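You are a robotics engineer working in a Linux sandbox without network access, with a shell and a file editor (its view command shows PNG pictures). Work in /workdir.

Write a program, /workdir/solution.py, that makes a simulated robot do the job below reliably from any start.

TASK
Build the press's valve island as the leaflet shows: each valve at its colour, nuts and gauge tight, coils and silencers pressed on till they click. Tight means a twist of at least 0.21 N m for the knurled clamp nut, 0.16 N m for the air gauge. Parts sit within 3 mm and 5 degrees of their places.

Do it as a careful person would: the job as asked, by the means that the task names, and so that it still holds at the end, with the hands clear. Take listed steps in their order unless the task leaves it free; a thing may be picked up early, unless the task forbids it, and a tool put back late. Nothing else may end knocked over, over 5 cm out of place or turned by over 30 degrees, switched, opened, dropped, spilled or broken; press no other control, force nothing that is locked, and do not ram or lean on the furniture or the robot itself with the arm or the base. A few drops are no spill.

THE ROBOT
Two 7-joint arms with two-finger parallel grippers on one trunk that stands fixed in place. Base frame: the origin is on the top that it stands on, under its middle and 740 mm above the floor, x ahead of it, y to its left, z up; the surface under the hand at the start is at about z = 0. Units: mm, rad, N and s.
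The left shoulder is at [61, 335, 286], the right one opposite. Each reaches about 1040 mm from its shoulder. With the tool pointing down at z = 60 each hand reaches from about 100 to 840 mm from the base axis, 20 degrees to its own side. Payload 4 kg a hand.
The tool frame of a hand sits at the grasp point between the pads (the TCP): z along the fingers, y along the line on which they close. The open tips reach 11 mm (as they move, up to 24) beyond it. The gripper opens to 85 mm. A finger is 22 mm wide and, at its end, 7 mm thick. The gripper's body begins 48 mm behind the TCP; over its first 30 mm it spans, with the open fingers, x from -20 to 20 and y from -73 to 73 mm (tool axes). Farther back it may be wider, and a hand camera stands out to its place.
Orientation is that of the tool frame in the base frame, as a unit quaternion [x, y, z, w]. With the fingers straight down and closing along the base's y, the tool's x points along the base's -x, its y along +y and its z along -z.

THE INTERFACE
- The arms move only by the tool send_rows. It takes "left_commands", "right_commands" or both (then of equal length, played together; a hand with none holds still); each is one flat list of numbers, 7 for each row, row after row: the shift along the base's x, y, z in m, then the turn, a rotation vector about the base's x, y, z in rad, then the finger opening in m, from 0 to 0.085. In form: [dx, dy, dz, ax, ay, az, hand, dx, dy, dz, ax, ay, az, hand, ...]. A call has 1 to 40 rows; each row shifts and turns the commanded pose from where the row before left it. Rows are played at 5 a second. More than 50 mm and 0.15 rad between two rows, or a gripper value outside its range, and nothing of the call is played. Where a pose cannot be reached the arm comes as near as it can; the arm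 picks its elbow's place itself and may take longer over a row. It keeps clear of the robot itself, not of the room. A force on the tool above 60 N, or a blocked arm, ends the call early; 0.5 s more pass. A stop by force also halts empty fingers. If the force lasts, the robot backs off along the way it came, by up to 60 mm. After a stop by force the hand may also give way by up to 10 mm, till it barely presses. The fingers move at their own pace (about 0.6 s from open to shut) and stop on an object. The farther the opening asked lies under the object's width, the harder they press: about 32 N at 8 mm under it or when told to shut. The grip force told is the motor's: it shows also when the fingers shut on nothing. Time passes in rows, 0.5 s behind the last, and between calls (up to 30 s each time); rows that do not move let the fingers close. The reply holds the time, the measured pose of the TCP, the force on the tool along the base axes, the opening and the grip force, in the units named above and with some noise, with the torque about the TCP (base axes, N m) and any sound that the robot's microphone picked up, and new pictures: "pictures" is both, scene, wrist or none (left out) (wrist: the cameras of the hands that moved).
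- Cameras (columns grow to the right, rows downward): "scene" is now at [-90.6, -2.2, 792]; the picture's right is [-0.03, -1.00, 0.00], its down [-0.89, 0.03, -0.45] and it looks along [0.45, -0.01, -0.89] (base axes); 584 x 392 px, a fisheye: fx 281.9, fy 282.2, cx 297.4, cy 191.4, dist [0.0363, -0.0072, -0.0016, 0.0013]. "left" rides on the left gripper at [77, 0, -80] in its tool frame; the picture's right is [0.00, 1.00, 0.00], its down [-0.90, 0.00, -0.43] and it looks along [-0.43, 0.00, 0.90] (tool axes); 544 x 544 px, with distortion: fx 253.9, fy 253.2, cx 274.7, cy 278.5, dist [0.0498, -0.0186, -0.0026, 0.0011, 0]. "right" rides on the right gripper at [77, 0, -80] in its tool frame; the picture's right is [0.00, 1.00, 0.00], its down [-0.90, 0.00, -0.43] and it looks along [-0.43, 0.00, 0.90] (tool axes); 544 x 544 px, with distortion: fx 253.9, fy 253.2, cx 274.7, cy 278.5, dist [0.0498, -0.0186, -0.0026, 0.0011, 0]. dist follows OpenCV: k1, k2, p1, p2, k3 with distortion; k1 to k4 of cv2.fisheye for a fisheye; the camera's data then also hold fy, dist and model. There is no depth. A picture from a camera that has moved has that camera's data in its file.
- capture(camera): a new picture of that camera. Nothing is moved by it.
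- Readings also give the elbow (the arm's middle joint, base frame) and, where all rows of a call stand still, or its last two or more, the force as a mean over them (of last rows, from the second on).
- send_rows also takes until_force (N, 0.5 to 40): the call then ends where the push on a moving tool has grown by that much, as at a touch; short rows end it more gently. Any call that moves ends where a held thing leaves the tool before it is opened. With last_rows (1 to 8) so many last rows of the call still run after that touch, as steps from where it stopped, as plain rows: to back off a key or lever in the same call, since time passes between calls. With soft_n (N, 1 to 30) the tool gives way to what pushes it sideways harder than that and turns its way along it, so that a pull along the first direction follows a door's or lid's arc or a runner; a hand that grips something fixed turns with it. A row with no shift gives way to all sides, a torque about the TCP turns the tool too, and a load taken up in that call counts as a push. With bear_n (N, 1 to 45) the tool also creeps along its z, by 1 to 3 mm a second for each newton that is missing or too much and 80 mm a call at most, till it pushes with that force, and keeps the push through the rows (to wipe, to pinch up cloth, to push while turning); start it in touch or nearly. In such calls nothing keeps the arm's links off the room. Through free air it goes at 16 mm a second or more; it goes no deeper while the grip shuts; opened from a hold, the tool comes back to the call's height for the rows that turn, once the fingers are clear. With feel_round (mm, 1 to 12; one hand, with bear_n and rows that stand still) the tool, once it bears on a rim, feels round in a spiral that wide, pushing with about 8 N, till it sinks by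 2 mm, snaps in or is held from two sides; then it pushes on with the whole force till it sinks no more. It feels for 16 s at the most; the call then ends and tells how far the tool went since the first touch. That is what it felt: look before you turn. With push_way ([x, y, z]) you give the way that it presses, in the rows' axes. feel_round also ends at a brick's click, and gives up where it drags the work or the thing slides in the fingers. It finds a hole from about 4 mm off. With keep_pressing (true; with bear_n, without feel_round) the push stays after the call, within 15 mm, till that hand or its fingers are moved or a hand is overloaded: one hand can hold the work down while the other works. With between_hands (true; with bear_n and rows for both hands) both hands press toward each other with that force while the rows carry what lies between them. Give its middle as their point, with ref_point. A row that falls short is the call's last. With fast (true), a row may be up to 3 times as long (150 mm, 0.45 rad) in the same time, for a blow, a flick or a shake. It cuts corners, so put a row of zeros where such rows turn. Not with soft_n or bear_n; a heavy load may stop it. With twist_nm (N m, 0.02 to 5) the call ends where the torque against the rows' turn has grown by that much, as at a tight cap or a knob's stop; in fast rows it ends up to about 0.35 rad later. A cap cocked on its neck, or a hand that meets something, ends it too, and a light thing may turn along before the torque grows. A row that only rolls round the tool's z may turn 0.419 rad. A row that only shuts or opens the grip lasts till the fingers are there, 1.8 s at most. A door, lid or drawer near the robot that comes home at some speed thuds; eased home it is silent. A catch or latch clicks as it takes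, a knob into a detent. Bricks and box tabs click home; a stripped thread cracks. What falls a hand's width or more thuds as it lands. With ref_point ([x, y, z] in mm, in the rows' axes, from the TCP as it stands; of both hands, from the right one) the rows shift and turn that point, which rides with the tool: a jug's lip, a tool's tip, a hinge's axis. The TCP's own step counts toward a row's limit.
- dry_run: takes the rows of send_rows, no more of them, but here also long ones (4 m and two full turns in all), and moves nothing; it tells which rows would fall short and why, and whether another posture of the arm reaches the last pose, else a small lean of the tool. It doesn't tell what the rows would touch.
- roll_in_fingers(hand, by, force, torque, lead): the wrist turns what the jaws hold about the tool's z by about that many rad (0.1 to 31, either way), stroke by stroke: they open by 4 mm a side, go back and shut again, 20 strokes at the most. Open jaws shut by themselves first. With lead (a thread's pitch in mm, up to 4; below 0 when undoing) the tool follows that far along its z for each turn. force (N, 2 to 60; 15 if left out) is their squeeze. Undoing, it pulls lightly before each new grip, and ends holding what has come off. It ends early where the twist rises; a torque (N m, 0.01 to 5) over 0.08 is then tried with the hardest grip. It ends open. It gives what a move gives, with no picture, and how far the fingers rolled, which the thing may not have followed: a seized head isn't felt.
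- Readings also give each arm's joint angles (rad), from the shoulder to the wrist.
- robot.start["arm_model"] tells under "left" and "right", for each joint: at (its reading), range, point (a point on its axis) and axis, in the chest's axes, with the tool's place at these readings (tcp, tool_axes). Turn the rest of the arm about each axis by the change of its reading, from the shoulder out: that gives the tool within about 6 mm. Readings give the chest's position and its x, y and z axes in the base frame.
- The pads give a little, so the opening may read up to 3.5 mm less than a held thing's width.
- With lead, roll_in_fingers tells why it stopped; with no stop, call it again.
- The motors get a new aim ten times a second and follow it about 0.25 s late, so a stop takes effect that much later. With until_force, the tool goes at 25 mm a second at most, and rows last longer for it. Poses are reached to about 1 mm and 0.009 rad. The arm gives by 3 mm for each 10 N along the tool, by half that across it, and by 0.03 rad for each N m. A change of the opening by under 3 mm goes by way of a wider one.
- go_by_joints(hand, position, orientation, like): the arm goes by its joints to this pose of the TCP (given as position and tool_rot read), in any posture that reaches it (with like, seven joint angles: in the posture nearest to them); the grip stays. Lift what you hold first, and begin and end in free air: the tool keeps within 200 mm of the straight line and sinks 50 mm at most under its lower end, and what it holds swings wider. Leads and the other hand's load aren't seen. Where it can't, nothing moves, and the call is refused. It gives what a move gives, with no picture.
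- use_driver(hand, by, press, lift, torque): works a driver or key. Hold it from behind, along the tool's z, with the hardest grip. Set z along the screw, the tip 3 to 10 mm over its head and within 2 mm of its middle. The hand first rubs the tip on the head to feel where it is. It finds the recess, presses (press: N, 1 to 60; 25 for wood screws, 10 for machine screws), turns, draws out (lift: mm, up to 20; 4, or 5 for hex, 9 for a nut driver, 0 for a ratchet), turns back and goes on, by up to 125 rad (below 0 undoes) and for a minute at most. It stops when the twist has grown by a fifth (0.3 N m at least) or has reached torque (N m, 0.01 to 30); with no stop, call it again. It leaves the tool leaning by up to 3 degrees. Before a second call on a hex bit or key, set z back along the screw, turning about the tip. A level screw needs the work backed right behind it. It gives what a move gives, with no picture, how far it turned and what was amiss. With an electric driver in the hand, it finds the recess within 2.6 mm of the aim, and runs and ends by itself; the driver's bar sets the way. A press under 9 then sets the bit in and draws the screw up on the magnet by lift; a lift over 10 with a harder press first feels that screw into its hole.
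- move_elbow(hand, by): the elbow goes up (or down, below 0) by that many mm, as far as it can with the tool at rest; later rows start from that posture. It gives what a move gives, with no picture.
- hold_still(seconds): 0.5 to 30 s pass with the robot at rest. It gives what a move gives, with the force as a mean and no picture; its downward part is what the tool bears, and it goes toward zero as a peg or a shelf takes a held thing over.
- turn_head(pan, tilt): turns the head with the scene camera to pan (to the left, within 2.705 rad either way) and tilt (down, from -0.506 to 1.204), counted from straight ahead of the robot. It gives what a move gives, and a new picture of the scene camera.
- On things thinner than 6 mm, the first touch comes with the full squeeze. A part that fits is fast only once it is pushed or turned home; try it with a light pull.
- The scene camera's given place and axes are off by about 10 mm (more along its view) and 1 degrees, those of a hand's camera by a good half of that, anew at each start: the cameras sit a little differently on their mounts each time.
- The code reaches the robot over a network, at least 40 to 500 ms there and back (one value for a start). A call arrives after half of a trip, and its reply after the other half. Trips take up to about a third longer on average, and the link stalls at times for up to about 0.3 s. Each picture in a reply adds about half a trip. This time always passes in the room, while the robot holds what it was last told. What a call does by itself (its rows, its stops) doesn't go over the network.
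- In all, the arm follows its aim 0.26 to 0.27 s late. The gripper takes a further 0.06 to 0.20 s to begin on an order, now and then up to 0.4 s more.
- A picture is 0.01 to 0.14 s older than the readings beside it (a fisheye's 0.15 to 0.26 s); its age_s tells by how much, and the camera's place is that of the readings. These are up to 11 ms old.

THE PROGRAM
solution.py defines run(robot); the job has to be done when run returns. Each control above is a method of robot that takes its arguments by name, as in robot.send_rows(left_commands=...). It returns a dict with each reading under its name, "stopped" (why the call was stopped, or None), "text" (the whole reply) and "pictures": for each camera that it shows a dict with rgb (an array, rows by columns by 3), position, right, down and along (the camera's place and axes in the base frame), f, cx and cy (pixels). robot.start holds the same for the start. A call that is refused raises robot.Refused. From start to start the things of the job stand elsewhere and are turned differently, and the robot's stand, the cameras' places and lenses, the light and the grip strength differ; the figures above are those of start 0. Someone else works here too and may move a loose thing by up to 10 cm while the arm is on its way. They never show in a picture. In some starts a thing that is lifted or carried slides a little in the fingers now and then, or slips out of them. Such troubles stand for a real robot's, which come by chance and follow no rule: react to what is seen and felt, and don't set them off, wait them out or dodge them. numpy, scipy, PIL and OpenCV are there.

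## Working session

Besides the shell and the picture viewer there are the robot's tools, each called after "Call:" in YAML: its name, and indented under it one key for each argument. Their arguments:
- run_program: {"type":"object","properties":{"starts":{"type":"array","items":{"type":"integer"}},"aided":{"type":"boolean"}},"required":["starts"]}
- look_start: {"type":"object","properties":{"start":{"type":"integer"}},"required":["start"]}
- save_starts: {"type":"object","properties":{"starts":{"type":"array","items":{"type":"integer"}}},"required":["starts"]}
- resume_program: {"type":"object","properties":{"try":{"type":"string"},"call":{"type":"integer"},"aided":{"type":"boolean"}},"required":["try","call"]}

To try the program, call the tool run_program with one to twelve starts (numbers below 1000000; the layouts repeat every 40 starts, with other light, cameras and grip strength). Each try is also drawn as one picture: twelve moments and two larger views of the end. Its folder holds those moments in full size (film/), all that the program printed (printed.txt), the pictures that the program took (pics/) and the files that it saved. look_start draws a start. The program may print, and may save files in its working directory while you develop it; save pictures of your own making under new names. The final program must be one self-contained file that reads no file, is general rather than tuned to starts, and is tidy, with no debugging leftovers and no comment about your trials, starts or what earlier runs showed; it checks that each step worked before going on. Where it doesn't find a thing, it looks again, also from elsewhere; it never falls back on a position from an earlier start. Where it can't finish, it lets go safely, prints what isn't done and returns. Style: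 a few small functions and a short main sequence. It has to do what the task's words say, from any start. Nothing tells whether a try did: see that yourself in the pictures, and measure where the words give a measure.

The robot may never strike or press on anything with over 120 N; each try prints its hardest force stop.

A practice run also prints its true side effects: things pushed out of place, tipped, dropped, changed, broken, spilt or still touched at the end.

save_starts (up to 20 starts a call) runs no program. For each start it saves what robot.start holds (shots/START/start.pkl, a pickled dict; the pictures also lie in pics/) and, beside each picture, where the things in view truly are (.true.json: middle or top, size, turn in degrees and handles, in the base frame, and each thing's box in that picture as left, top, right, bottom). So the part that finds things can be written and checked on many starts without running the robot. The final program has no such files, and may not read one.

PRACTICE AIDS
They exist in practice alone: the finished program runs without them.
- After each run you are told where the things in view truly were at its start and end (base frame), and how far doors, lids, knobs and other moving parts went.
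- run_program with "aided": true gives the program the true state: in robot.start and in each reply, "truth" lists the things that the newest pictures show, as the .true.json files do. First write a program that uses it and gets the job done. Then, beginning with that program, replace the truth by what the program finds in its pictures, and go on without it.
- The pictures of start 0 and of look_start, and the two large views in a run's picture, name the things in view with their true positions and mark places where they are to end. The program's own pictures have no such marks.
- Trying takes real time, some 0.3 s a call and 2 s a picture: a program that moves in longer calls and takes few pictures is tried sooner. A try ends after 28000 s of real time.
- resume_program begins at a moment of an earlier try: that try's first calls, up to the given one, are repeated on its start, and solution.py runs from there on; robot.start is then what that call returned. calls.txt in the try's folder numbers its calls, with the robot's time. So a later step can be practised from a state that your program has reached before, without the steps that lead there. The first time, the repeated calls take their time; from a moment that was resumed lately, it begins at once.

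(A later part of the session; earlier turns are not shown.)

View /workdir/pics/m.png

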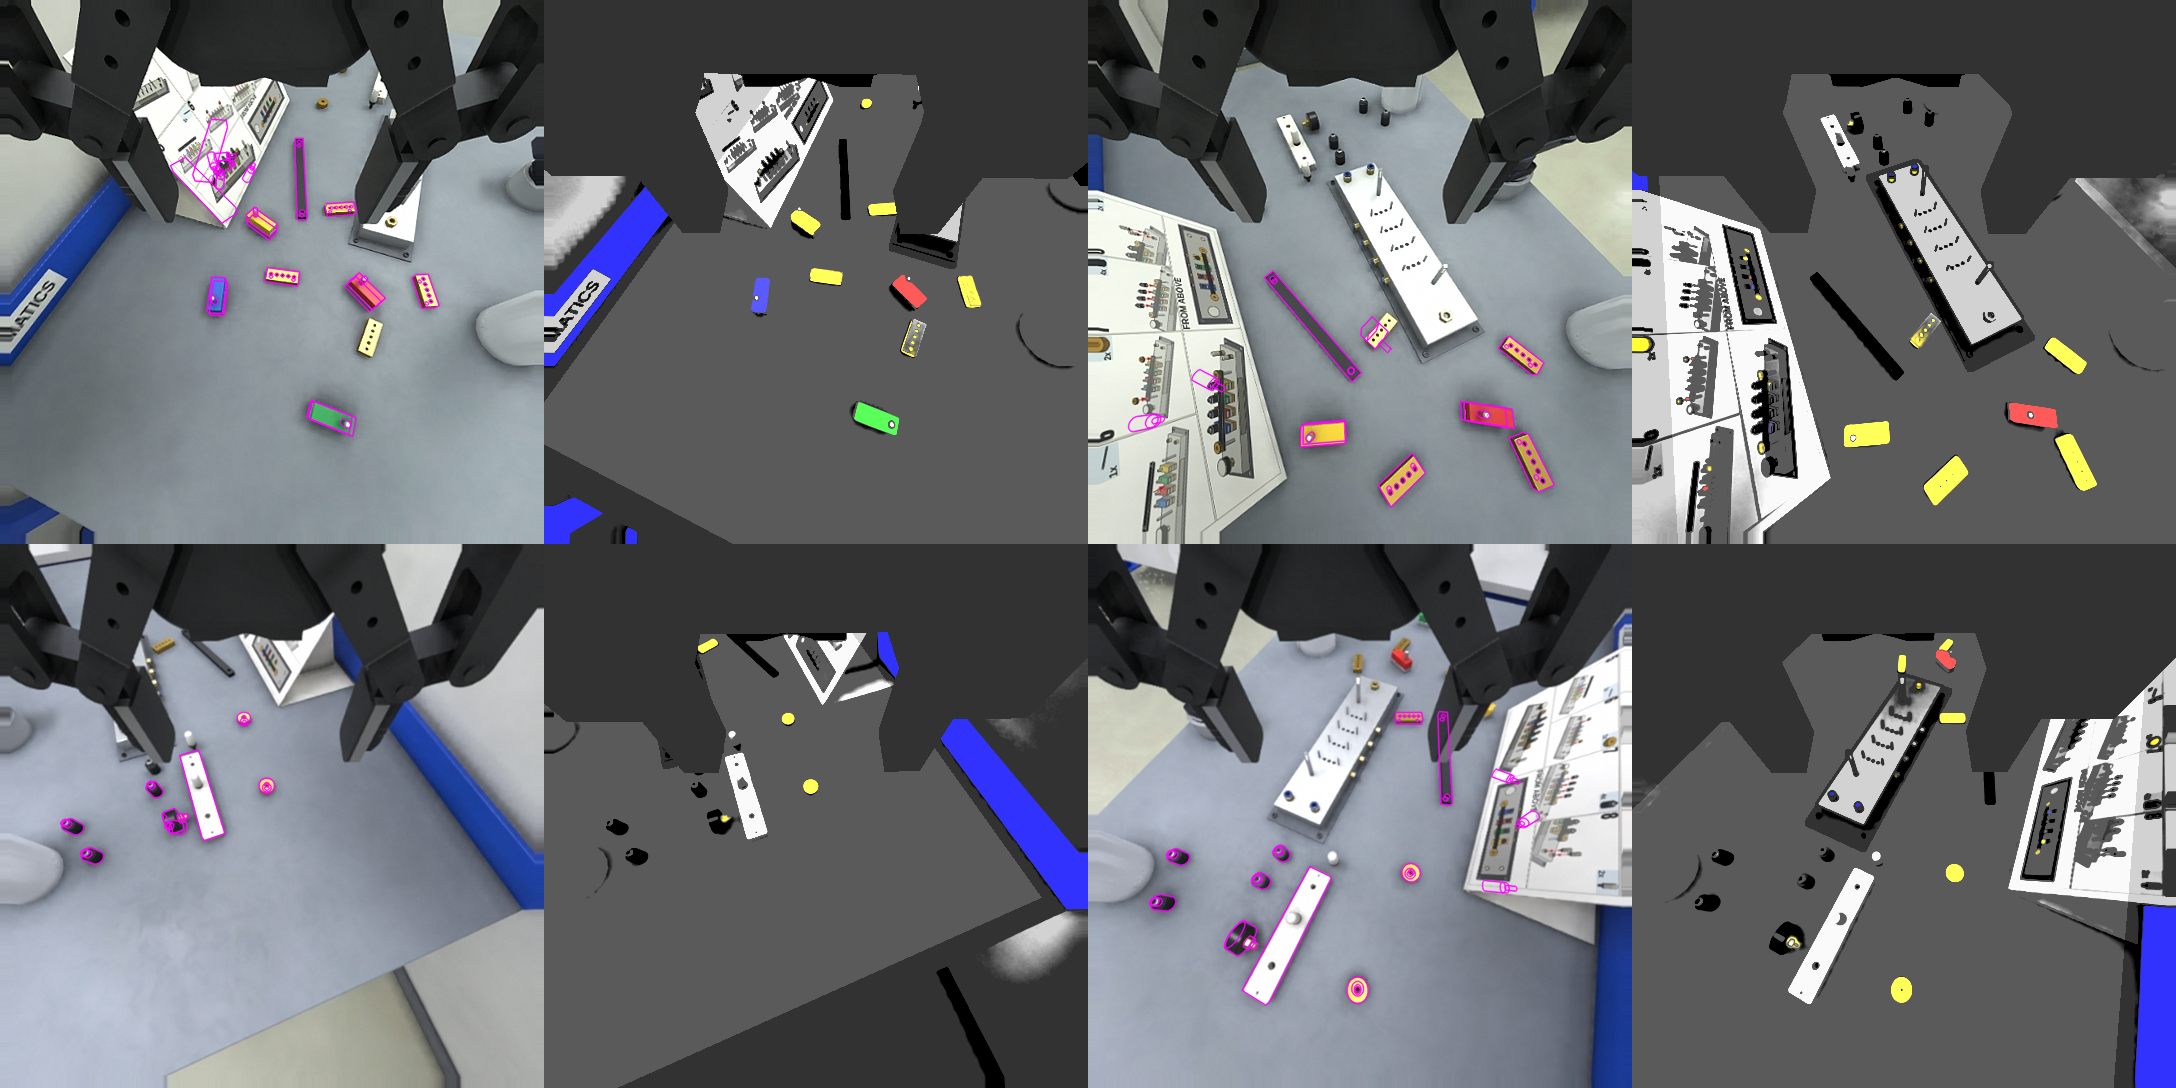

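```bash
cd /workdir && ls && wc -l src/* && cat build.sh && cat src/a_geom.py src/b_view.py src/c_cal.py
```

```text
ba.py
ba2.py
build.sh
cal13.pkl
cal_left.pkl
cal_right.pkl
core.py
dev.py
lib0.py
lib1.py
lst.py
mont.py
old_t_cal.py
pics
rect.py
runs
shots
solution.py
src
start0
t1.py
t10.py
t11.py
t12.py
t13.py
t2.py
t3.py
t4.py
t5.py
t6.py
t7.py
t8.py
t9.py
views0.pkl
   51 src/a_geom.py
   59 src/b_view.py
   57 src/c_cal.py
  148 src/d_models.py
  224 src/e_see.py
   37 src/z_dbg.py
  576 total
cd /workdir; cat src/[a-s]_*.py > core.py; cat core.py src/z_dbg.py > solution.py
"""Builds the valve island: finds each part with the hand cameras, fits it, and checks that it sits."""
from dataclasses import dataclass
from itertools import product

import cv2
import numpy as np
from numpy import pi, radians
from numpy.linalg import inv, norm
from scipy.optimize import least_squares
from scipy.spatial.transform import Rotation


class Failed(Exception):
    """A step did not work."""


# ---------------------------------------------------------------- poses (4 x 4, mm)

def pose(p=(0, 0, 0), turn=(0, 0, 0)):
    p, turn = np.asarray(p, float), np.asarray(turn, float)
    T = np.zeros(np.broadcast_shapes(p.shape, turn.shape)[:-1] + (4, 4))
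    T[..., :3, :3], T[..., :3, 3], T[..., 3, 3] = Rotation.from_rotvec(turn).as_matrix(), p, 1
    return T


def turned(axis, angle):
    return pose(turn=np.multiply.outer(angle, np.eye(3)["xyz".index(axis)]))


def raised(T, height):
    return pose((0, 0, height)) @ T


def apply(T, points):
    return points @ np.swapaxes(T[..., :3, :3], -1, -2) + T[..., None, :3, 3]


def step(a, b):
    """Shift and rotation vector, in base axes, from pose a to pose b."""
    return np.r_[b[:3, 3] - a[:3, 3], Rotation.from_matrix(b[:3, :3] @ a[:3, :3].T).as_rotvec()]


def wrap(angle):
    return (angle + pi) % (2 * pi) - pi


def grid(*axes):
    return np.stack(np.meshgrid(*axes, indexing="ij"), -1).astype(float)


DOWN = turned("y", pi)


# ---------------------------------------------------------------- pictures

CAMERA = np.array([77.0, 0, -80])


class View:
    """A picture, freed of its lens's distortion, and the place of the camera that took it."""

    def __init__(self, picture, hand=None, gap=85.0, mount=np.zeros(6)):
        self.hand, self.gap = hand, gap
        lens = np.array([[picture["f"], 0, picture["cx"]], [0, picture["fy"], picture["cy"]], [0, 0, 1]])
        size, dist = picture["rgb"].shape[1::-1], np.array(picture["dist"], float)
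        if picture["model"] == "fisheye":
            size, self.K = (900, 600), np.array([[280.0, 0, 450], [0, 280, 300], [0, 0, 1]])
            maps = cv2.fisheye.initUndistortRectifyMap(lens, dist[:4], np.eye(3), self.K, size, cv2.CV_32F)
        else:
            self.K = lens
            maps = cv2.initUndistortRectifyMap(lens, dist, np.eye(3), lens, size, cv2.CV_32F)
        self.rgb = cv2.remap(np.float32(picture["rgb"]), *maps, cv2.INTER_CUBIC, borderMode=cv2.BORDER_REPLICATE)
        self.grey = self.rgb.mean(2)
        self.nominal = pose(picture["position"] if hand is None else apply(hand, CAMERA)[0])
        axes = np.array([picture["right"], picture["down"], picture["along"]]).T
        self.nominal[:3, :3] = Rotation.from_matrix(axes).as_matrix()
        self.remount(mount)

    def remount(self, mount):
        self.T = self.nominal @ pose(mount[:3], mount[3:])
        return self

    def project(self, points):
        p = (points - self.T[:3, 3]) @ self.T[:3, :3] @ self.K.T
        return p[..., :2] / np.maximum(p[..., 2:], 1)

    def ground(self, pixels, z=0.0):
        """Where the rays of these pixels meet the level plane at height z."""
        rays = np.concatenate([pixels, np.ones_like(pixels[..., :1])], -1) @ inv(self.K).T @ self.T[:3, :3].T
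        return self.T[:3, 3] + rays * (z - self.T[2, 3]) / np.minimum(rays[..., 2:], -1e-3)

    def sample(self, image, points):
        return lookup(image, self.project(points))


def lookup(image, pixels):
    pixels = np.float32(pixels)
    return cv2.remap(image, pixels[..., 0], pixels[..., 1], cv2.INTER_LINEAR, borderMode=cv2.BORDER_REPLICATE)


def level_grid(xs, ys, z):
    return grid(xs, ys, (z,))[:, :, 0]


def best_match(image, template, mask=None):
    """Quality and place (row, column of its middle) of the template's best match."""
    match = cv2.matchTemplate(image, np.float32(template), cv2.TM_CCOEFF_NORMED, mask=mask)
    match = np.nan_to_num(match, posinf=0, neginf=0)
    i, j = np.unravel_index(match.argmax(), match.shape)
    return match[i, j], i + template.shape[0] // 2, j + template.shape[1] // 2


# ---------------------------------------------------------------- the manifold and the cameras' mounts

TOP = 34.0
PORTS = grid((-10, 0, 10), (-60, -20, 20, 60), (TOP,)).reshape(-1, 3)


def locate_manifold(view):
    """Rough pose of the manifold, by its bright top face on the dark table."""
    points = level_grid(np.arange(20, 620, 4), np.arange(-600, 600, 4), TOP)
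    image = np.log(view.sample(view.grey, points) + 5)
    offsets = level_grid(np.arange(-120, 121, 4), np.arange(-224, 225, 4), 0)
    fits = []
    for angle in radians(np.arange(-30, 31, 2)):
        outside = (abs(offsets @ turned("z", angle)[:3, :2]) - (44.5, 179)).max(-1)
        fits.append((*best_match(image, outside < 0, np.float32(outside < 22)), angle))
    quality, i, j, angle = max(fits)
    return pose((*points[i, j, :2], 0), (0, 0, angle)) if quality > 0.6 else None


def see_ports(view, manifold, reach):
    """The manifold's air ports that a picture shows clearly, each with its pixel."""
    points = level_grid(np.arange(-20 - reach, 20 + reach, 0.5), np.arange(-70 - reach, 70 + reach, 0.5), TOP)
    offsets = level_grid(np.arange(-20, 20.1, 0.5), np.arange(-70, 70.1, 0.5), TOP)
    template = np.clip(norm(offsets[:, :, None] - PORTS, axis=-1).min(-1), 2, 4.5)
    quality, i, j = best_match(view.sample(view.grey, apply(manifold, points)), template)
    around = level_grid(np.arange(-6, 6.1, 0.25), np.arange(-6, 6.1, 0.25), 0)
    r = norm(around, axis=-1)
    eye = (inv(manifold) @ view.T)[:3, 3]
    ports, pixels = [], []
    for port in PORTS[PORTS[:, 0] * eye[0] < 1.5 * eye[2]]:
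        centre = port + points[i, j] * (1, 1, 0)
        for _ in range(6):
            patch = view.sample(view.grey, apply(manifold, centre + around))
            light, dark = np.median(patch[(r > 4.5) & (r < 6)]), patch[r < 1.5].mean()
            depth = (light - patch) / max(light - dark, 1)
            weight = np.clip(depth - 0.3, 0, 0.6) * (r < 4.8)
            centre = centre + np.tensordot(weight, around, 2) / (weight.sum() + 1e-9)
        if quality > 0.4 and dark < 0.65 * light and depth[(r > 4.3) & (r < 4.9)].max() < 0.4:
            ports.append(port)
            pixels.append(view.project(apply(manifold, centre))[0])
    return [(view, np.array(ports), np.array(pixels))] if len(ports) >= 5 else []


def adjust(sightings, manifold):
    """The manifold's pose and the camera's mounting error that best explain the ports seen, and the misfit."""
    def moved(x):
        return manifold @ pose((x[0], x[1], 0), (0, 0, x[2]))

    def errors(x):
        misses = [view.remount(x[3:]).project(apply(moved(x), ports)) - pixels for view, ports, pixels in sightings]
        return np.r_[np.concatenate(misses).ravel() / 0.2, x / np.repeat((100, 6, 0.012), 3)]

    x = least_squares(errors, np.zeros(9), x_scale="jac").x
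    result = least_squares(errors, x, loss="soft_l1", x_scale="jac")
    return moved(result.x), result.x[3:], np.percentile(abs(result.fun), 85) * 0.2
```

```bash
cd /workdir && cat src/d_models.py src/e_see.py
```

```text
# ---------------------------------------------------------------- shapes of the things

YELLOW, RED, GREEN, BLUE, BLACK, WHITE, GREY, HOLE = range(8)


@dataclass(eq=False)
class Solid:
    """A convex piece of one colour: a lower and an upper outline."""
    low: np.ndarray
    high: np.ndarray
    colour: int = GREY

    def __post_init__(self):
        self.corners = np.r_[self.low, self.high]
        self.middle = self.corners.mean(0)

    def skin(self, spacing):
        """Points all over the surface."""
        def between(a, b):
            return np.linspace(a, b, int(norm(a - b, axis=-1).max() / spacing) + 2).reshape(-1, 3)
        low, high = (between(r, np.roll(r, 1, 0)) for r in (self.low, self.high))
        points = np.r_[between(low, high), between(low, low.mean(0) + 0 * low), between(high, high.mean(0) + 0 * high)]
        return points[np.unique(np.round(points / spacing * 1.5), axis=0, return_index=True)[1]]


def prism(outline, z0, z1, colour, at):
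    low, high = (np.c_[outline + at, np.full(len(outline), z)] for z in (z0, z1))
    return Solid(low, high, colour)


def box(x, y, z0, z1, colour=GREY, at=(0, 0)):
    return prism(np.array([(-x, -y), (x, -y), (x, y), (-x, y)]) / 2, z0, z1, colour, at)


def rod(diameter, z0, z1, colour=GREY, at=(0, 0)):
    angles = np.arange(24) * pi / 12
    return prism(np.c_[np.cos(angles), np.sin(angles)] * diameter / 2, z0, z1, colour, at)


def spots(diameter, z, places, colour=HOLE):
    return [rod(diameter, z, z, colour, at) for at in places]


@dataclass(eq=False)
class Kind:
    """A sort of thing. Its frame: z up from its foot, y where the fingers close."""
    name: str
    solids: list
    tilts: tuple = ((0, 0),)
    folds: int = 1
    stride: float = 15
    even: bool = False

    def __post_init__(self):
        self.corners = np.concatenate([s.corners for s in self.solids])
        self.colours = np.array([HOLE] + [s.colour for s in self.solids])
        self.middle = (self.corners.min(0) + self.corners.max(0)) / 2
        self.radius = norm(self.corners - self.middle, axis=1).max()
        self.skin = np.concatenate([s.skin(max(4, self.radius / 30)) for s in self.solids])
        self.colour = max((s for s in self.solids if s.colour < GREY), key=lambda s: np.ptp(s.corners, axis=0).prod()).colour
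        self.resting = list(self.rests())
        self.twins = turned("z", np.arange(self.folds) * 2 * pi / self.folds)
        if self.even:
            flip = pose(self.middle) @ turned("x", pi) @ pose(-self.middle)
            self.twins = np.r_[self.twins, self.twins @ flip]

    def angle(self, a, b):
        """The least turn between two poses, seeing that some turns leave the thing as it was."""
        cosines = (np.einsum("ij,nij->n", a[:3, :3], (b @ self.twins)[:, :3, :3]) - 1) / 2
        return np.arccos(min(cosines.max(), 1))

    def rested(self, T, z=0.0):
        return raised(T, z - apply(T, self.corners)[:, 2].min())

    def rests(self):
        """The ways it can rest on the table, with its middle over the origin."""
        for about_x, about_y in self.tilts:
            span = 360 if (about_x % 180 or about_y % 180) and not self.even else 360 / self.folds
            for yaw in np.arange(0, span, self.stride):
                yield self.rested(turned("z", radians(yaw)) @ pose(turn=radians((about_x, about_y, 0)))
                                  @ pose(-self.middle))


def valve(name, colour):
    return Kind(name + " valve", [box(22, 56, 0, 13), box(22, 56, 13, 30, colour), rod(8, 30, 48, GREY, (0, 14))],
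                ((0, 0), (0, 90), (0, -90), (90, 0), (-90, 0), (158, 0)))


ANY_WAY = ((0, 0), (0, 90), (0, 180))
PIN_HOLES, STUD_HOLES = ((0, -20), (0, 20)), ((-100, 0), (100, 0))
PLATE = Kind("throttle plate", [box(22, 56, 0, 12, YELLOW), *spots(5.6, 12.1, [(0, y) for y in range(-20, 21, 10)]),
                                *spots(5.6, -0.1, PIN_HOLES)], ANY_WAY, 2)
VALVES = {RED: valve("red", RED), GREEN: valve("green", GREEN), BLUE: valve("blue", BLUE),
          YELLOW: valve("yellow", YELLOW)}
BAR = Kind("clamp bar", [box(224, 18, 0, 10, BLACK), *spots(9, 10.1, STUD_HOLES), *spots(9, -0.1, STUD_HOLES)],
           ((0, 0), (90, 0)), 2, 4, even=True)
NUT = Kind("clamp nut", [rod(16, 0, 4, YELLOW), rod(28, 4, 14, YELLOW), rod(8.6, 14.1, 14.1, HOLE),
                         rod(8.6, -0.1, -0.1, HOLE)], ANY_WAY, 24)
COIL = Kind("coil", [rod(22, 0, 22, BLACK), rod(11, 22, 29, BLACK), rod(11, 29, 32, HOLE)], ANY_WAY, 24)
SILENCER = Kind("silencer", [rod(7, 0, 14, BLACK), rod(15.5, 14, 19.5, BLACK), rod(16, 19.5, 47, WHITE)], ANY_WAY, 24)
GAUGE = Kind("air gauge", [rod(8, 0, 8, YELLOW), rod(15, 8, 16, YELLOW), rod(40, 16, 36, BLACK),
                           rod(37, 36.1, 36.1, WHITE)], ANY_WAY, 24)
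PARTS = [PLATE, *VALVES.values(), BAR, NUT, COIL, SILENCER, GAUGE]

RACK = Kind("rack", [box(37, 180, 0, 18, WHITE)], folds=2, stride=5)
RACK_HOLES = [(SILENCER, (0, 65, 4)), (SILENCER, (0, 15, 4)), (GAUGE, (0, -50, 10))]
LEAFLET = Kind("leaflet", [Solid(box(193, 420, 0, 0, at=(96.5, 0)).low, box(4, 420, 265, 265, at=(135, 0)).low, WHITE)])
STATIONS, STUDS = (60, 20, -20, -60), ((-14, 100), (-14, -100))
GAUGE_PORT, FITTINGS = (0, 154.7), ((25, -157.7), (-25, -157.7))
MANIFOLD = Kind("manifold", [
    box(112, 420, 0, 6), box(89, 358, 6, TOP, WHITE), box(14, 134, 10, 26, at=(52, 0)), rod(18, TOP, 44, at=GAUGE_PORT),
    *(rod(7, TOP, 96, at=at) for at in STUDS), *(rod(14, TOP, 50, at=at) for at in FITTINGS),
    *(rod(4, TOP, 55, at=at) for at in product((-20, 20), STATIONS))])


@dataclass(eq=False)
class Thing:
    kind: Kind
    T: np.ndarray
    quality: float = 1.0
    gain: float = 0.0
    shown: float = 1.0

    @property
    def upright(self):
        return (self.T @ self.kind.twins)[:, 2, 2].max() > 0.95

    @property
    def middle(self):
        return apply(self.T, self.kind.middle)[0]


def fingertip(gap):
    """How far the fingertips reach beyond the TCP at this opening."""
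    return np.sqrt(57.15 ** 2 - (gap / 2 - 4.9) ** 2) - 32


def finger_solids(gap):
    """The gripper as its own camera sees it, in the tool's frame."""
    tip, solids = fingertip(gap), [box(44, 76, -100, -58)]
    for side in (-1, 1):
        y = side * gap / 2
        solids += [box(24, 15, tip - 39, tip + 1, at=(0, y + side * 7)),
                   Solid(box(40, 72, -90, -90, at=(0, side * 40)).low,
                         box(36, 36, tip - 39, tip - 39, at=(0, y + side * 17)).low)]
    return solids


# ---------------------------------------------------------------- recognising things

BENCH = ((-370, -670), (470, 670))
GRAIN = 1.5


def paint(canvas, solids, T, view, project=None):
    """Fills each solid's outline with its number, the far ones first."""
    eye = (inv(T) @ view.T)[2, 3]
    for number, solid in sorted(enumerate(solids, 1), key=lambda s: -abs(s[1].middle[2] - eye)):
        pixels = (project or view.project)(apply(T, solid.corners))
        cv2.fillConvexPoly(canvas, cv2.convexHull(np.int32(16 * np.clip(pixels, -3e4, 3e4))), number, shift=4)
    return canvas


def silhouette(view, solids, T, margin):
    canvas = paint(np.zeros(view.grey.shape, np.uint8), solids, T, view)
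    return cv2.dilate(canvas, np.ones((2 * margin + 1,) * 2)) > 0


def on_bench(manifold, points, margin=0):
    local = apply(inv(manifold), points)[..., :2]
    return ((local > np.add(BENCH[0], margin)) & (local < np.subtract(BENCH[1], margin))).all(-1)


def bare_table(view, free):
    """The colour that the empty table would have at each pixel."""
    small, free = view.rgb[2::4, 2::4].clip(1), free[2::4, 2::4]
    table = np.median(small[free] if free.sum() > 200 else small, axis=0 if free.sum() > 200 else (0, 1)) + 0 * small
    for sigma in (14, 9, 6):
        ratio = np.log(small / table)
        alike = np.float32(free & (abs(ratio.mean(2)) < 0.22) & (np.ptp(ratio, axis=2) < 0.12))[..., None]
        sums = cv2.GaussianBlur(np.dstack([small * alike, alike]), (0, 0), sigma)
        table = (sums[..., :3] + 0.02 * table) / (sums[..., 3:] + 0.02)
    return cv2.resize(table, view.grey.shape[::-1])


def read_colours(view, manifold, fixtures):
    """Adds to a view how much each pixel looks like each colour (-1 to 1), judged against the table's grey."""
    pixels = grid(*map(np.arange, view.grey.shape))[..., ::-1]
    view.hidden = np.zeros(view.grey.shape, bool)
    if view.hand is not None:
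        view.hidden = silhouette(view, finger_solids(view.gap), view.hand, 2)
    view.free = on_bench(manifold, view.ground(pixels)) & ~view.hidden
    for thing in fixtures:
        view.free &= ~silhouette(view, thing.kind.solids, thing.T, 2)
    view.tone = view.rgb / bare_table(view, view.free)
    r, g, b = np.moveaxis(cv2.GaussianBlur(view.tone, (0, 0), 0.6), 2, 0)

    def excess(more, less):
        return (more - less) / (more + less + 0.25)

    hues = np.dstack([np.minimum(excess(g, b) - 0.15, excess(r, b) - 0.2), excess(r, 1.4 * np.maximum(g, b)) - 0.1,
                      excess(g, np.maximum(r, b)) - 0.13, excess(b, np.maximum(r, g)) - 0.13]) / 0.08
    hues[..., RED] = np.minimum(hues[..., RED], -hues[..., YELLOW])
    plain, level = -hues.max(2), (r + g + b) / 3
    greys = [np.minimum((0.68 - level) / 0.14, plain), np.minimum((level - 1.17) / 0.17, plain), np.minimum(plain, 0)]
    view.colours = np.dstack([hues, *greys, 0 * level]).clip(-1, 1) * ~view.hidden[..., None]
    return view


def outline(view, kind, T):
    """Points on the edges that the thing would show, their outward directions, and the colours in and outside."""
    labels = paint(np.zeros(view.grey.shape, np.uint8), kind.solids, T, view)
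    found = []
    for number, solid in enumerate(kind.solids, 1):
        corners = view.project(apply(T, solid.corners))
        ring = cv2.convexHull(np.float32(corners), returnPoints=False)[:, 0]
        ring = np.r_[ring, ring[0]]
        sides = np.diff(corners[ring], axis=0)
        run = np.r_[0, np.cumsum(norm(sides, axis=1))]
        at = np.arange(0.5, run[-1], max(2, run[-1] / 200))
        points = np.stack([np.interp(at, run, c) for c in solid.corners[ring].T], 1)
        normals = sides[np.searchsorted(run, at) - 1] @ [[0, -1], [1, 0]]
        found.append(np.c_[points, normals / norm(normals, axis=1, keepdims=True), np.full(len(at), number)])
    found = np.concatenate(found)
    pixels = view.project(apply(T, found[:, :3]))
    framed = ((pixels > 4) & (pixels < np.subtract(labels.shape[::-1], 5))).all(1)
    found, pixels = found[framed], pixels[framed]
    inner, outer = (tuple(np.int32(np.round(pixels + d * found[:, 3:5])).T[::-1]) for d in (-0.7, 1.8))
    colours = kind.colours[np.c_[labels[inner], labels[outer]]]
    telling = (labels[inner] == found[:, 5]) & (colours[:, 0] != colours[:, 1]) & (colours.min(1) < GREY)
    keep = telling & ~view.hidden[outer] & ~view.hidden[inner]
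    return found[keep, :3], found[keep, 3:5], colours[keep], keep.sum() / max(telling.sum() + (~framed).sum(), 1)


def edge_strength(view, pixels, normals, colours, offsets):
    """Along each normal, how clearly an edge between the two colours lies at each offset (0 to 1)."""
    def across(image, half):
        return (lookup(image, pixels[:, None] + normals[:, None] * (offsets[:, None] + half))
                - lookup(image, pixels[:, None] + normals[:, None] * (offsets[:, None] - half)))

    slope = norm(across(view.tone, 0.7), axis=2)
    peak = cv2.dilate(slope, np.ones((1, 7))) + 1e-6
    change = np.take_along_axis(across(view.colours, 1.6), colours[:, None], 2)
    fitting = (change[..., 1] - change[..., 0]).clip(0, 1)
    return (slope / peak) ** 4 * peak ** 2 / (peak ** 2 + 0.15 ** 2) * (0.3 + 0.7 * fitting)


def refine(view, kind, start, freedom, axes=np.eye(4), reach=5.0):
    """Moves a pose till the thing's edges lie on the picture's.

    freedom: how far it may be off (mm, rad), along and about the given axes."""
    frame = pose(apply(start, kind.middle)[0])
    frame[:3, :3] = axes[:3, :3]
    offsets = np.arange(-reach - 2, reach + 2.1, 0.5)
    x = np.zeros(6)

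    def moved(x):
        return frame @ pose(x[..., :3] * freedom[:3], x[..., 3:] * freedom[3:]) @ inv(frame) @ start

    for spread in np.geomspace(0.7 * reach, 0.9, 4):
        points, normals, colours, _ = outline(view, kind, moved(x))
        if len(points) < 8:
            break
        pixels = view.project(apply(moved(x), points))
        slopes = ((view.project(apply(moved(x + 0.01 * np.eye(6)), points)) - pixels) * normals).sum(2).T / 0.01
        strength, change = edge_strength(view, pixels, normals, colours, offsets) ** 2, np.zeros(6)
        for _ in range(6):
            pull = strength * np.exp(-0.5 * ((offsets - (slopes @ change)[:, None]) / spread) ** 2)
            total = pull.sum(1) + 1e-9
            weighted = slopes.T * total / (total + 0.3) / spread ** 2
            change = np.linalg.solve(weighted @ slopes + np.eye(6), weighted @ (pull @ offsets / total) - x)
        x += change
    return moved(x)


def judge(view, kind, T):
    """The thing at this pose, with how well the picture agrees (0 to 1) and how much of it that explains (mm2)."""
    points, normals, colours, shown = outline(view, kind, T)
    if len(points) < 8:
        return Thing(kind, T, 0.0)
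    edges = edge_strength(view, view.project(apply(T, points)), normals, colours, np.arange(-2.5, 2.6, 0.5))
    edges = np.minimum(edges[:, 3:8].max(1) / 0.35, 1)
    labels = paint(np.zeros(view.grey.shape, np.uint8), kind.solids, T, view)
    rows, columns = np.nonzero((labels > 0) & ~view.hidden)
    expected = kind.colours[labels[rows, columns]]
    agree = view.colours[rows, columns, expected]
    mm = norm(apply(T, kind.middle)[0] - view.T[:3, 3]) / view.K[0, 0]
    gain = agree.sum() * mm ** 2 + 8 * mm * (2 * edges - 1).sum()
    quality = edges.mean() * np.clip(0.5 + agree.sum() / max((expected < GREY).sum(), 1), 0, 1)
    return Thing(kind, T, quality, gain, shown)


ON_TABLE = np.array([6, 6, 0, 0, 0, 0.3])


class Plan:
    """A view's colours laid out on a level plane, as if seen from above."""

    def __init__(self, view, centre, reach, mask, z=0.0):
        self.view, self.z, self.corner = view, z, np.subtract(centre[:2], reach)
        points = level_grid(*(c + np.arange(0, 2 * reach, GRAIN) for c in self.corner), z)
        pixels = view.project(points)
        framed = ((pixels > 1) & (pixels < np.subtract(mask.shape[::-1], 2))).all(-1)
        self.colours = lookup(view.colours * mask[..., None], pixels) * framed[..., None]

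    def project(self, points):
        eye = self.view.T[:3, 3]
        flat = eye + (points - eye) * (eye[2] - self.z) / np.maximum(eye[2] - points[:, 2:], 20)
        return (flat[:, :2] - self.corner)[:, ::-1] / GRAIN

    def patches(self, colours):
        """Colour, middle and length of each patch of these colours, the largest first."""
        found = []
        for colour in colours:
            mask = np.uint8(cv2.GaussianBlur(self.colours[..., colour], (0, 0), 1.0) > 0.25)
            _, _, stats, middles = cv2.connectedComponentsWithStats(mask)
            for (*_, width, height, area), middle in zip(stats[1:], middles[1:]):
                if 70 < area * GRAIN ** 2 < 14000:
                    found.append((area, colour, self.corner + middle[::-1] * GRAIN, GRAIN * np.hypot(width, height)))
        return [patch[1:] for patch in sorted(found, key=lambda patch: -patch[0])]

    def slide(self, kind, T, reach):
        """Score and pose of the thing where, shifted by up to reach, it covers its colours best."""
        pixels = self.project(apply(T, kind.corners))
        low, margin = np.int32(pixels.min(0)), int(reach / GRAIN)
        size = np.minimum(np.int32(pixels.max(0)) + 2 - low, 250)
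        shape = paint(np.zeros(size[::-1], np.uint8), kind.solids, T, self.view, lambda p: self.project(p) - low)
        shift = np.float32([[1, 0, margin - low[0]], [0, 1, margin - low[1]]])
        used = np.unique(kind.colours)[:-1]
        window = cv2.warpAffine(self.colours, shift, size + 2 * margin, flags=cv2.INTER_NEAREST)[..., used]
        scores = cv2.matchTemplate(window, np.float32(kind.colours[shape][..., None] == used), cv2.TM_CCORR)
        best = np.unravel_index(scores.argmax(), scores.shape)
        return scores.max(), pose((*(np.array(best) - margin) * GRAIN, 0)) @ T

    def explain(self, kinds, at, length):
        """The thing that best explains the patch at this place."""
        guesses = []
        for kind in kinds:
            for rest in kind.resting:
                T = pose((*at, self.z)) @ rest
                T[:2, 3] += at - self.corner - self.project(apply(T, kind.middle))[0, ::-1] * GRAIN
                guesses.append((*self.slide(kind, T, min(12 + abs(length / 2 - kind.radius), 70)), kind))
        tried = []
        for score, T, kind in sorted(guesses, key=lambda guess: -guess[0]):
            if score <= 0 or len(tried) == 7:
                break
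            if not any(k is kind and kind.angle(other, T) < radians(50) for k, other in tried):
                tried.append((kind, T))
        things = [judge(self.view, kind, refine(self.view, kind, T, ON_TABLE, reach=4)) for kind, T in tried]
        return max(things, key=lambda t: t.gain * (1.1 if t.upright else 1), default=None)

    def erase(self, thing):
        shape = paint(np.zeros(self.colours.shape[:2], np.uint8), thing.kind.solids, thing.T, self.view, self.project)
        taken = cv2.dilate(shape, np.ones((5, 5))) > 0
        self.colours[taken] = np.minimum(self.colours[taken], 0)

    def things(self, kinds):
        """All things of these kinds that the plan shows."""
        found, tried = [], []
        while True:
            patches = [(colour, at, length) for colour, at, length in self.patches({k.colour for k in kinds})
                       if not any(colour == c and norm(at - p) < 5 for c, p in tried)]
            if not patches or len(tried) > 60:
                return found
            colour, at, length = patches[0]
            tried.append((colour, at))
            thing = self.explain([k for k in kinds if k.colour == colour and length > 0.6 * k.radius], at, length)
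            if thing and thing.quality > 0.5 and thing.gain > 0:
                found.append(thing)
                self.erase(thing)
```

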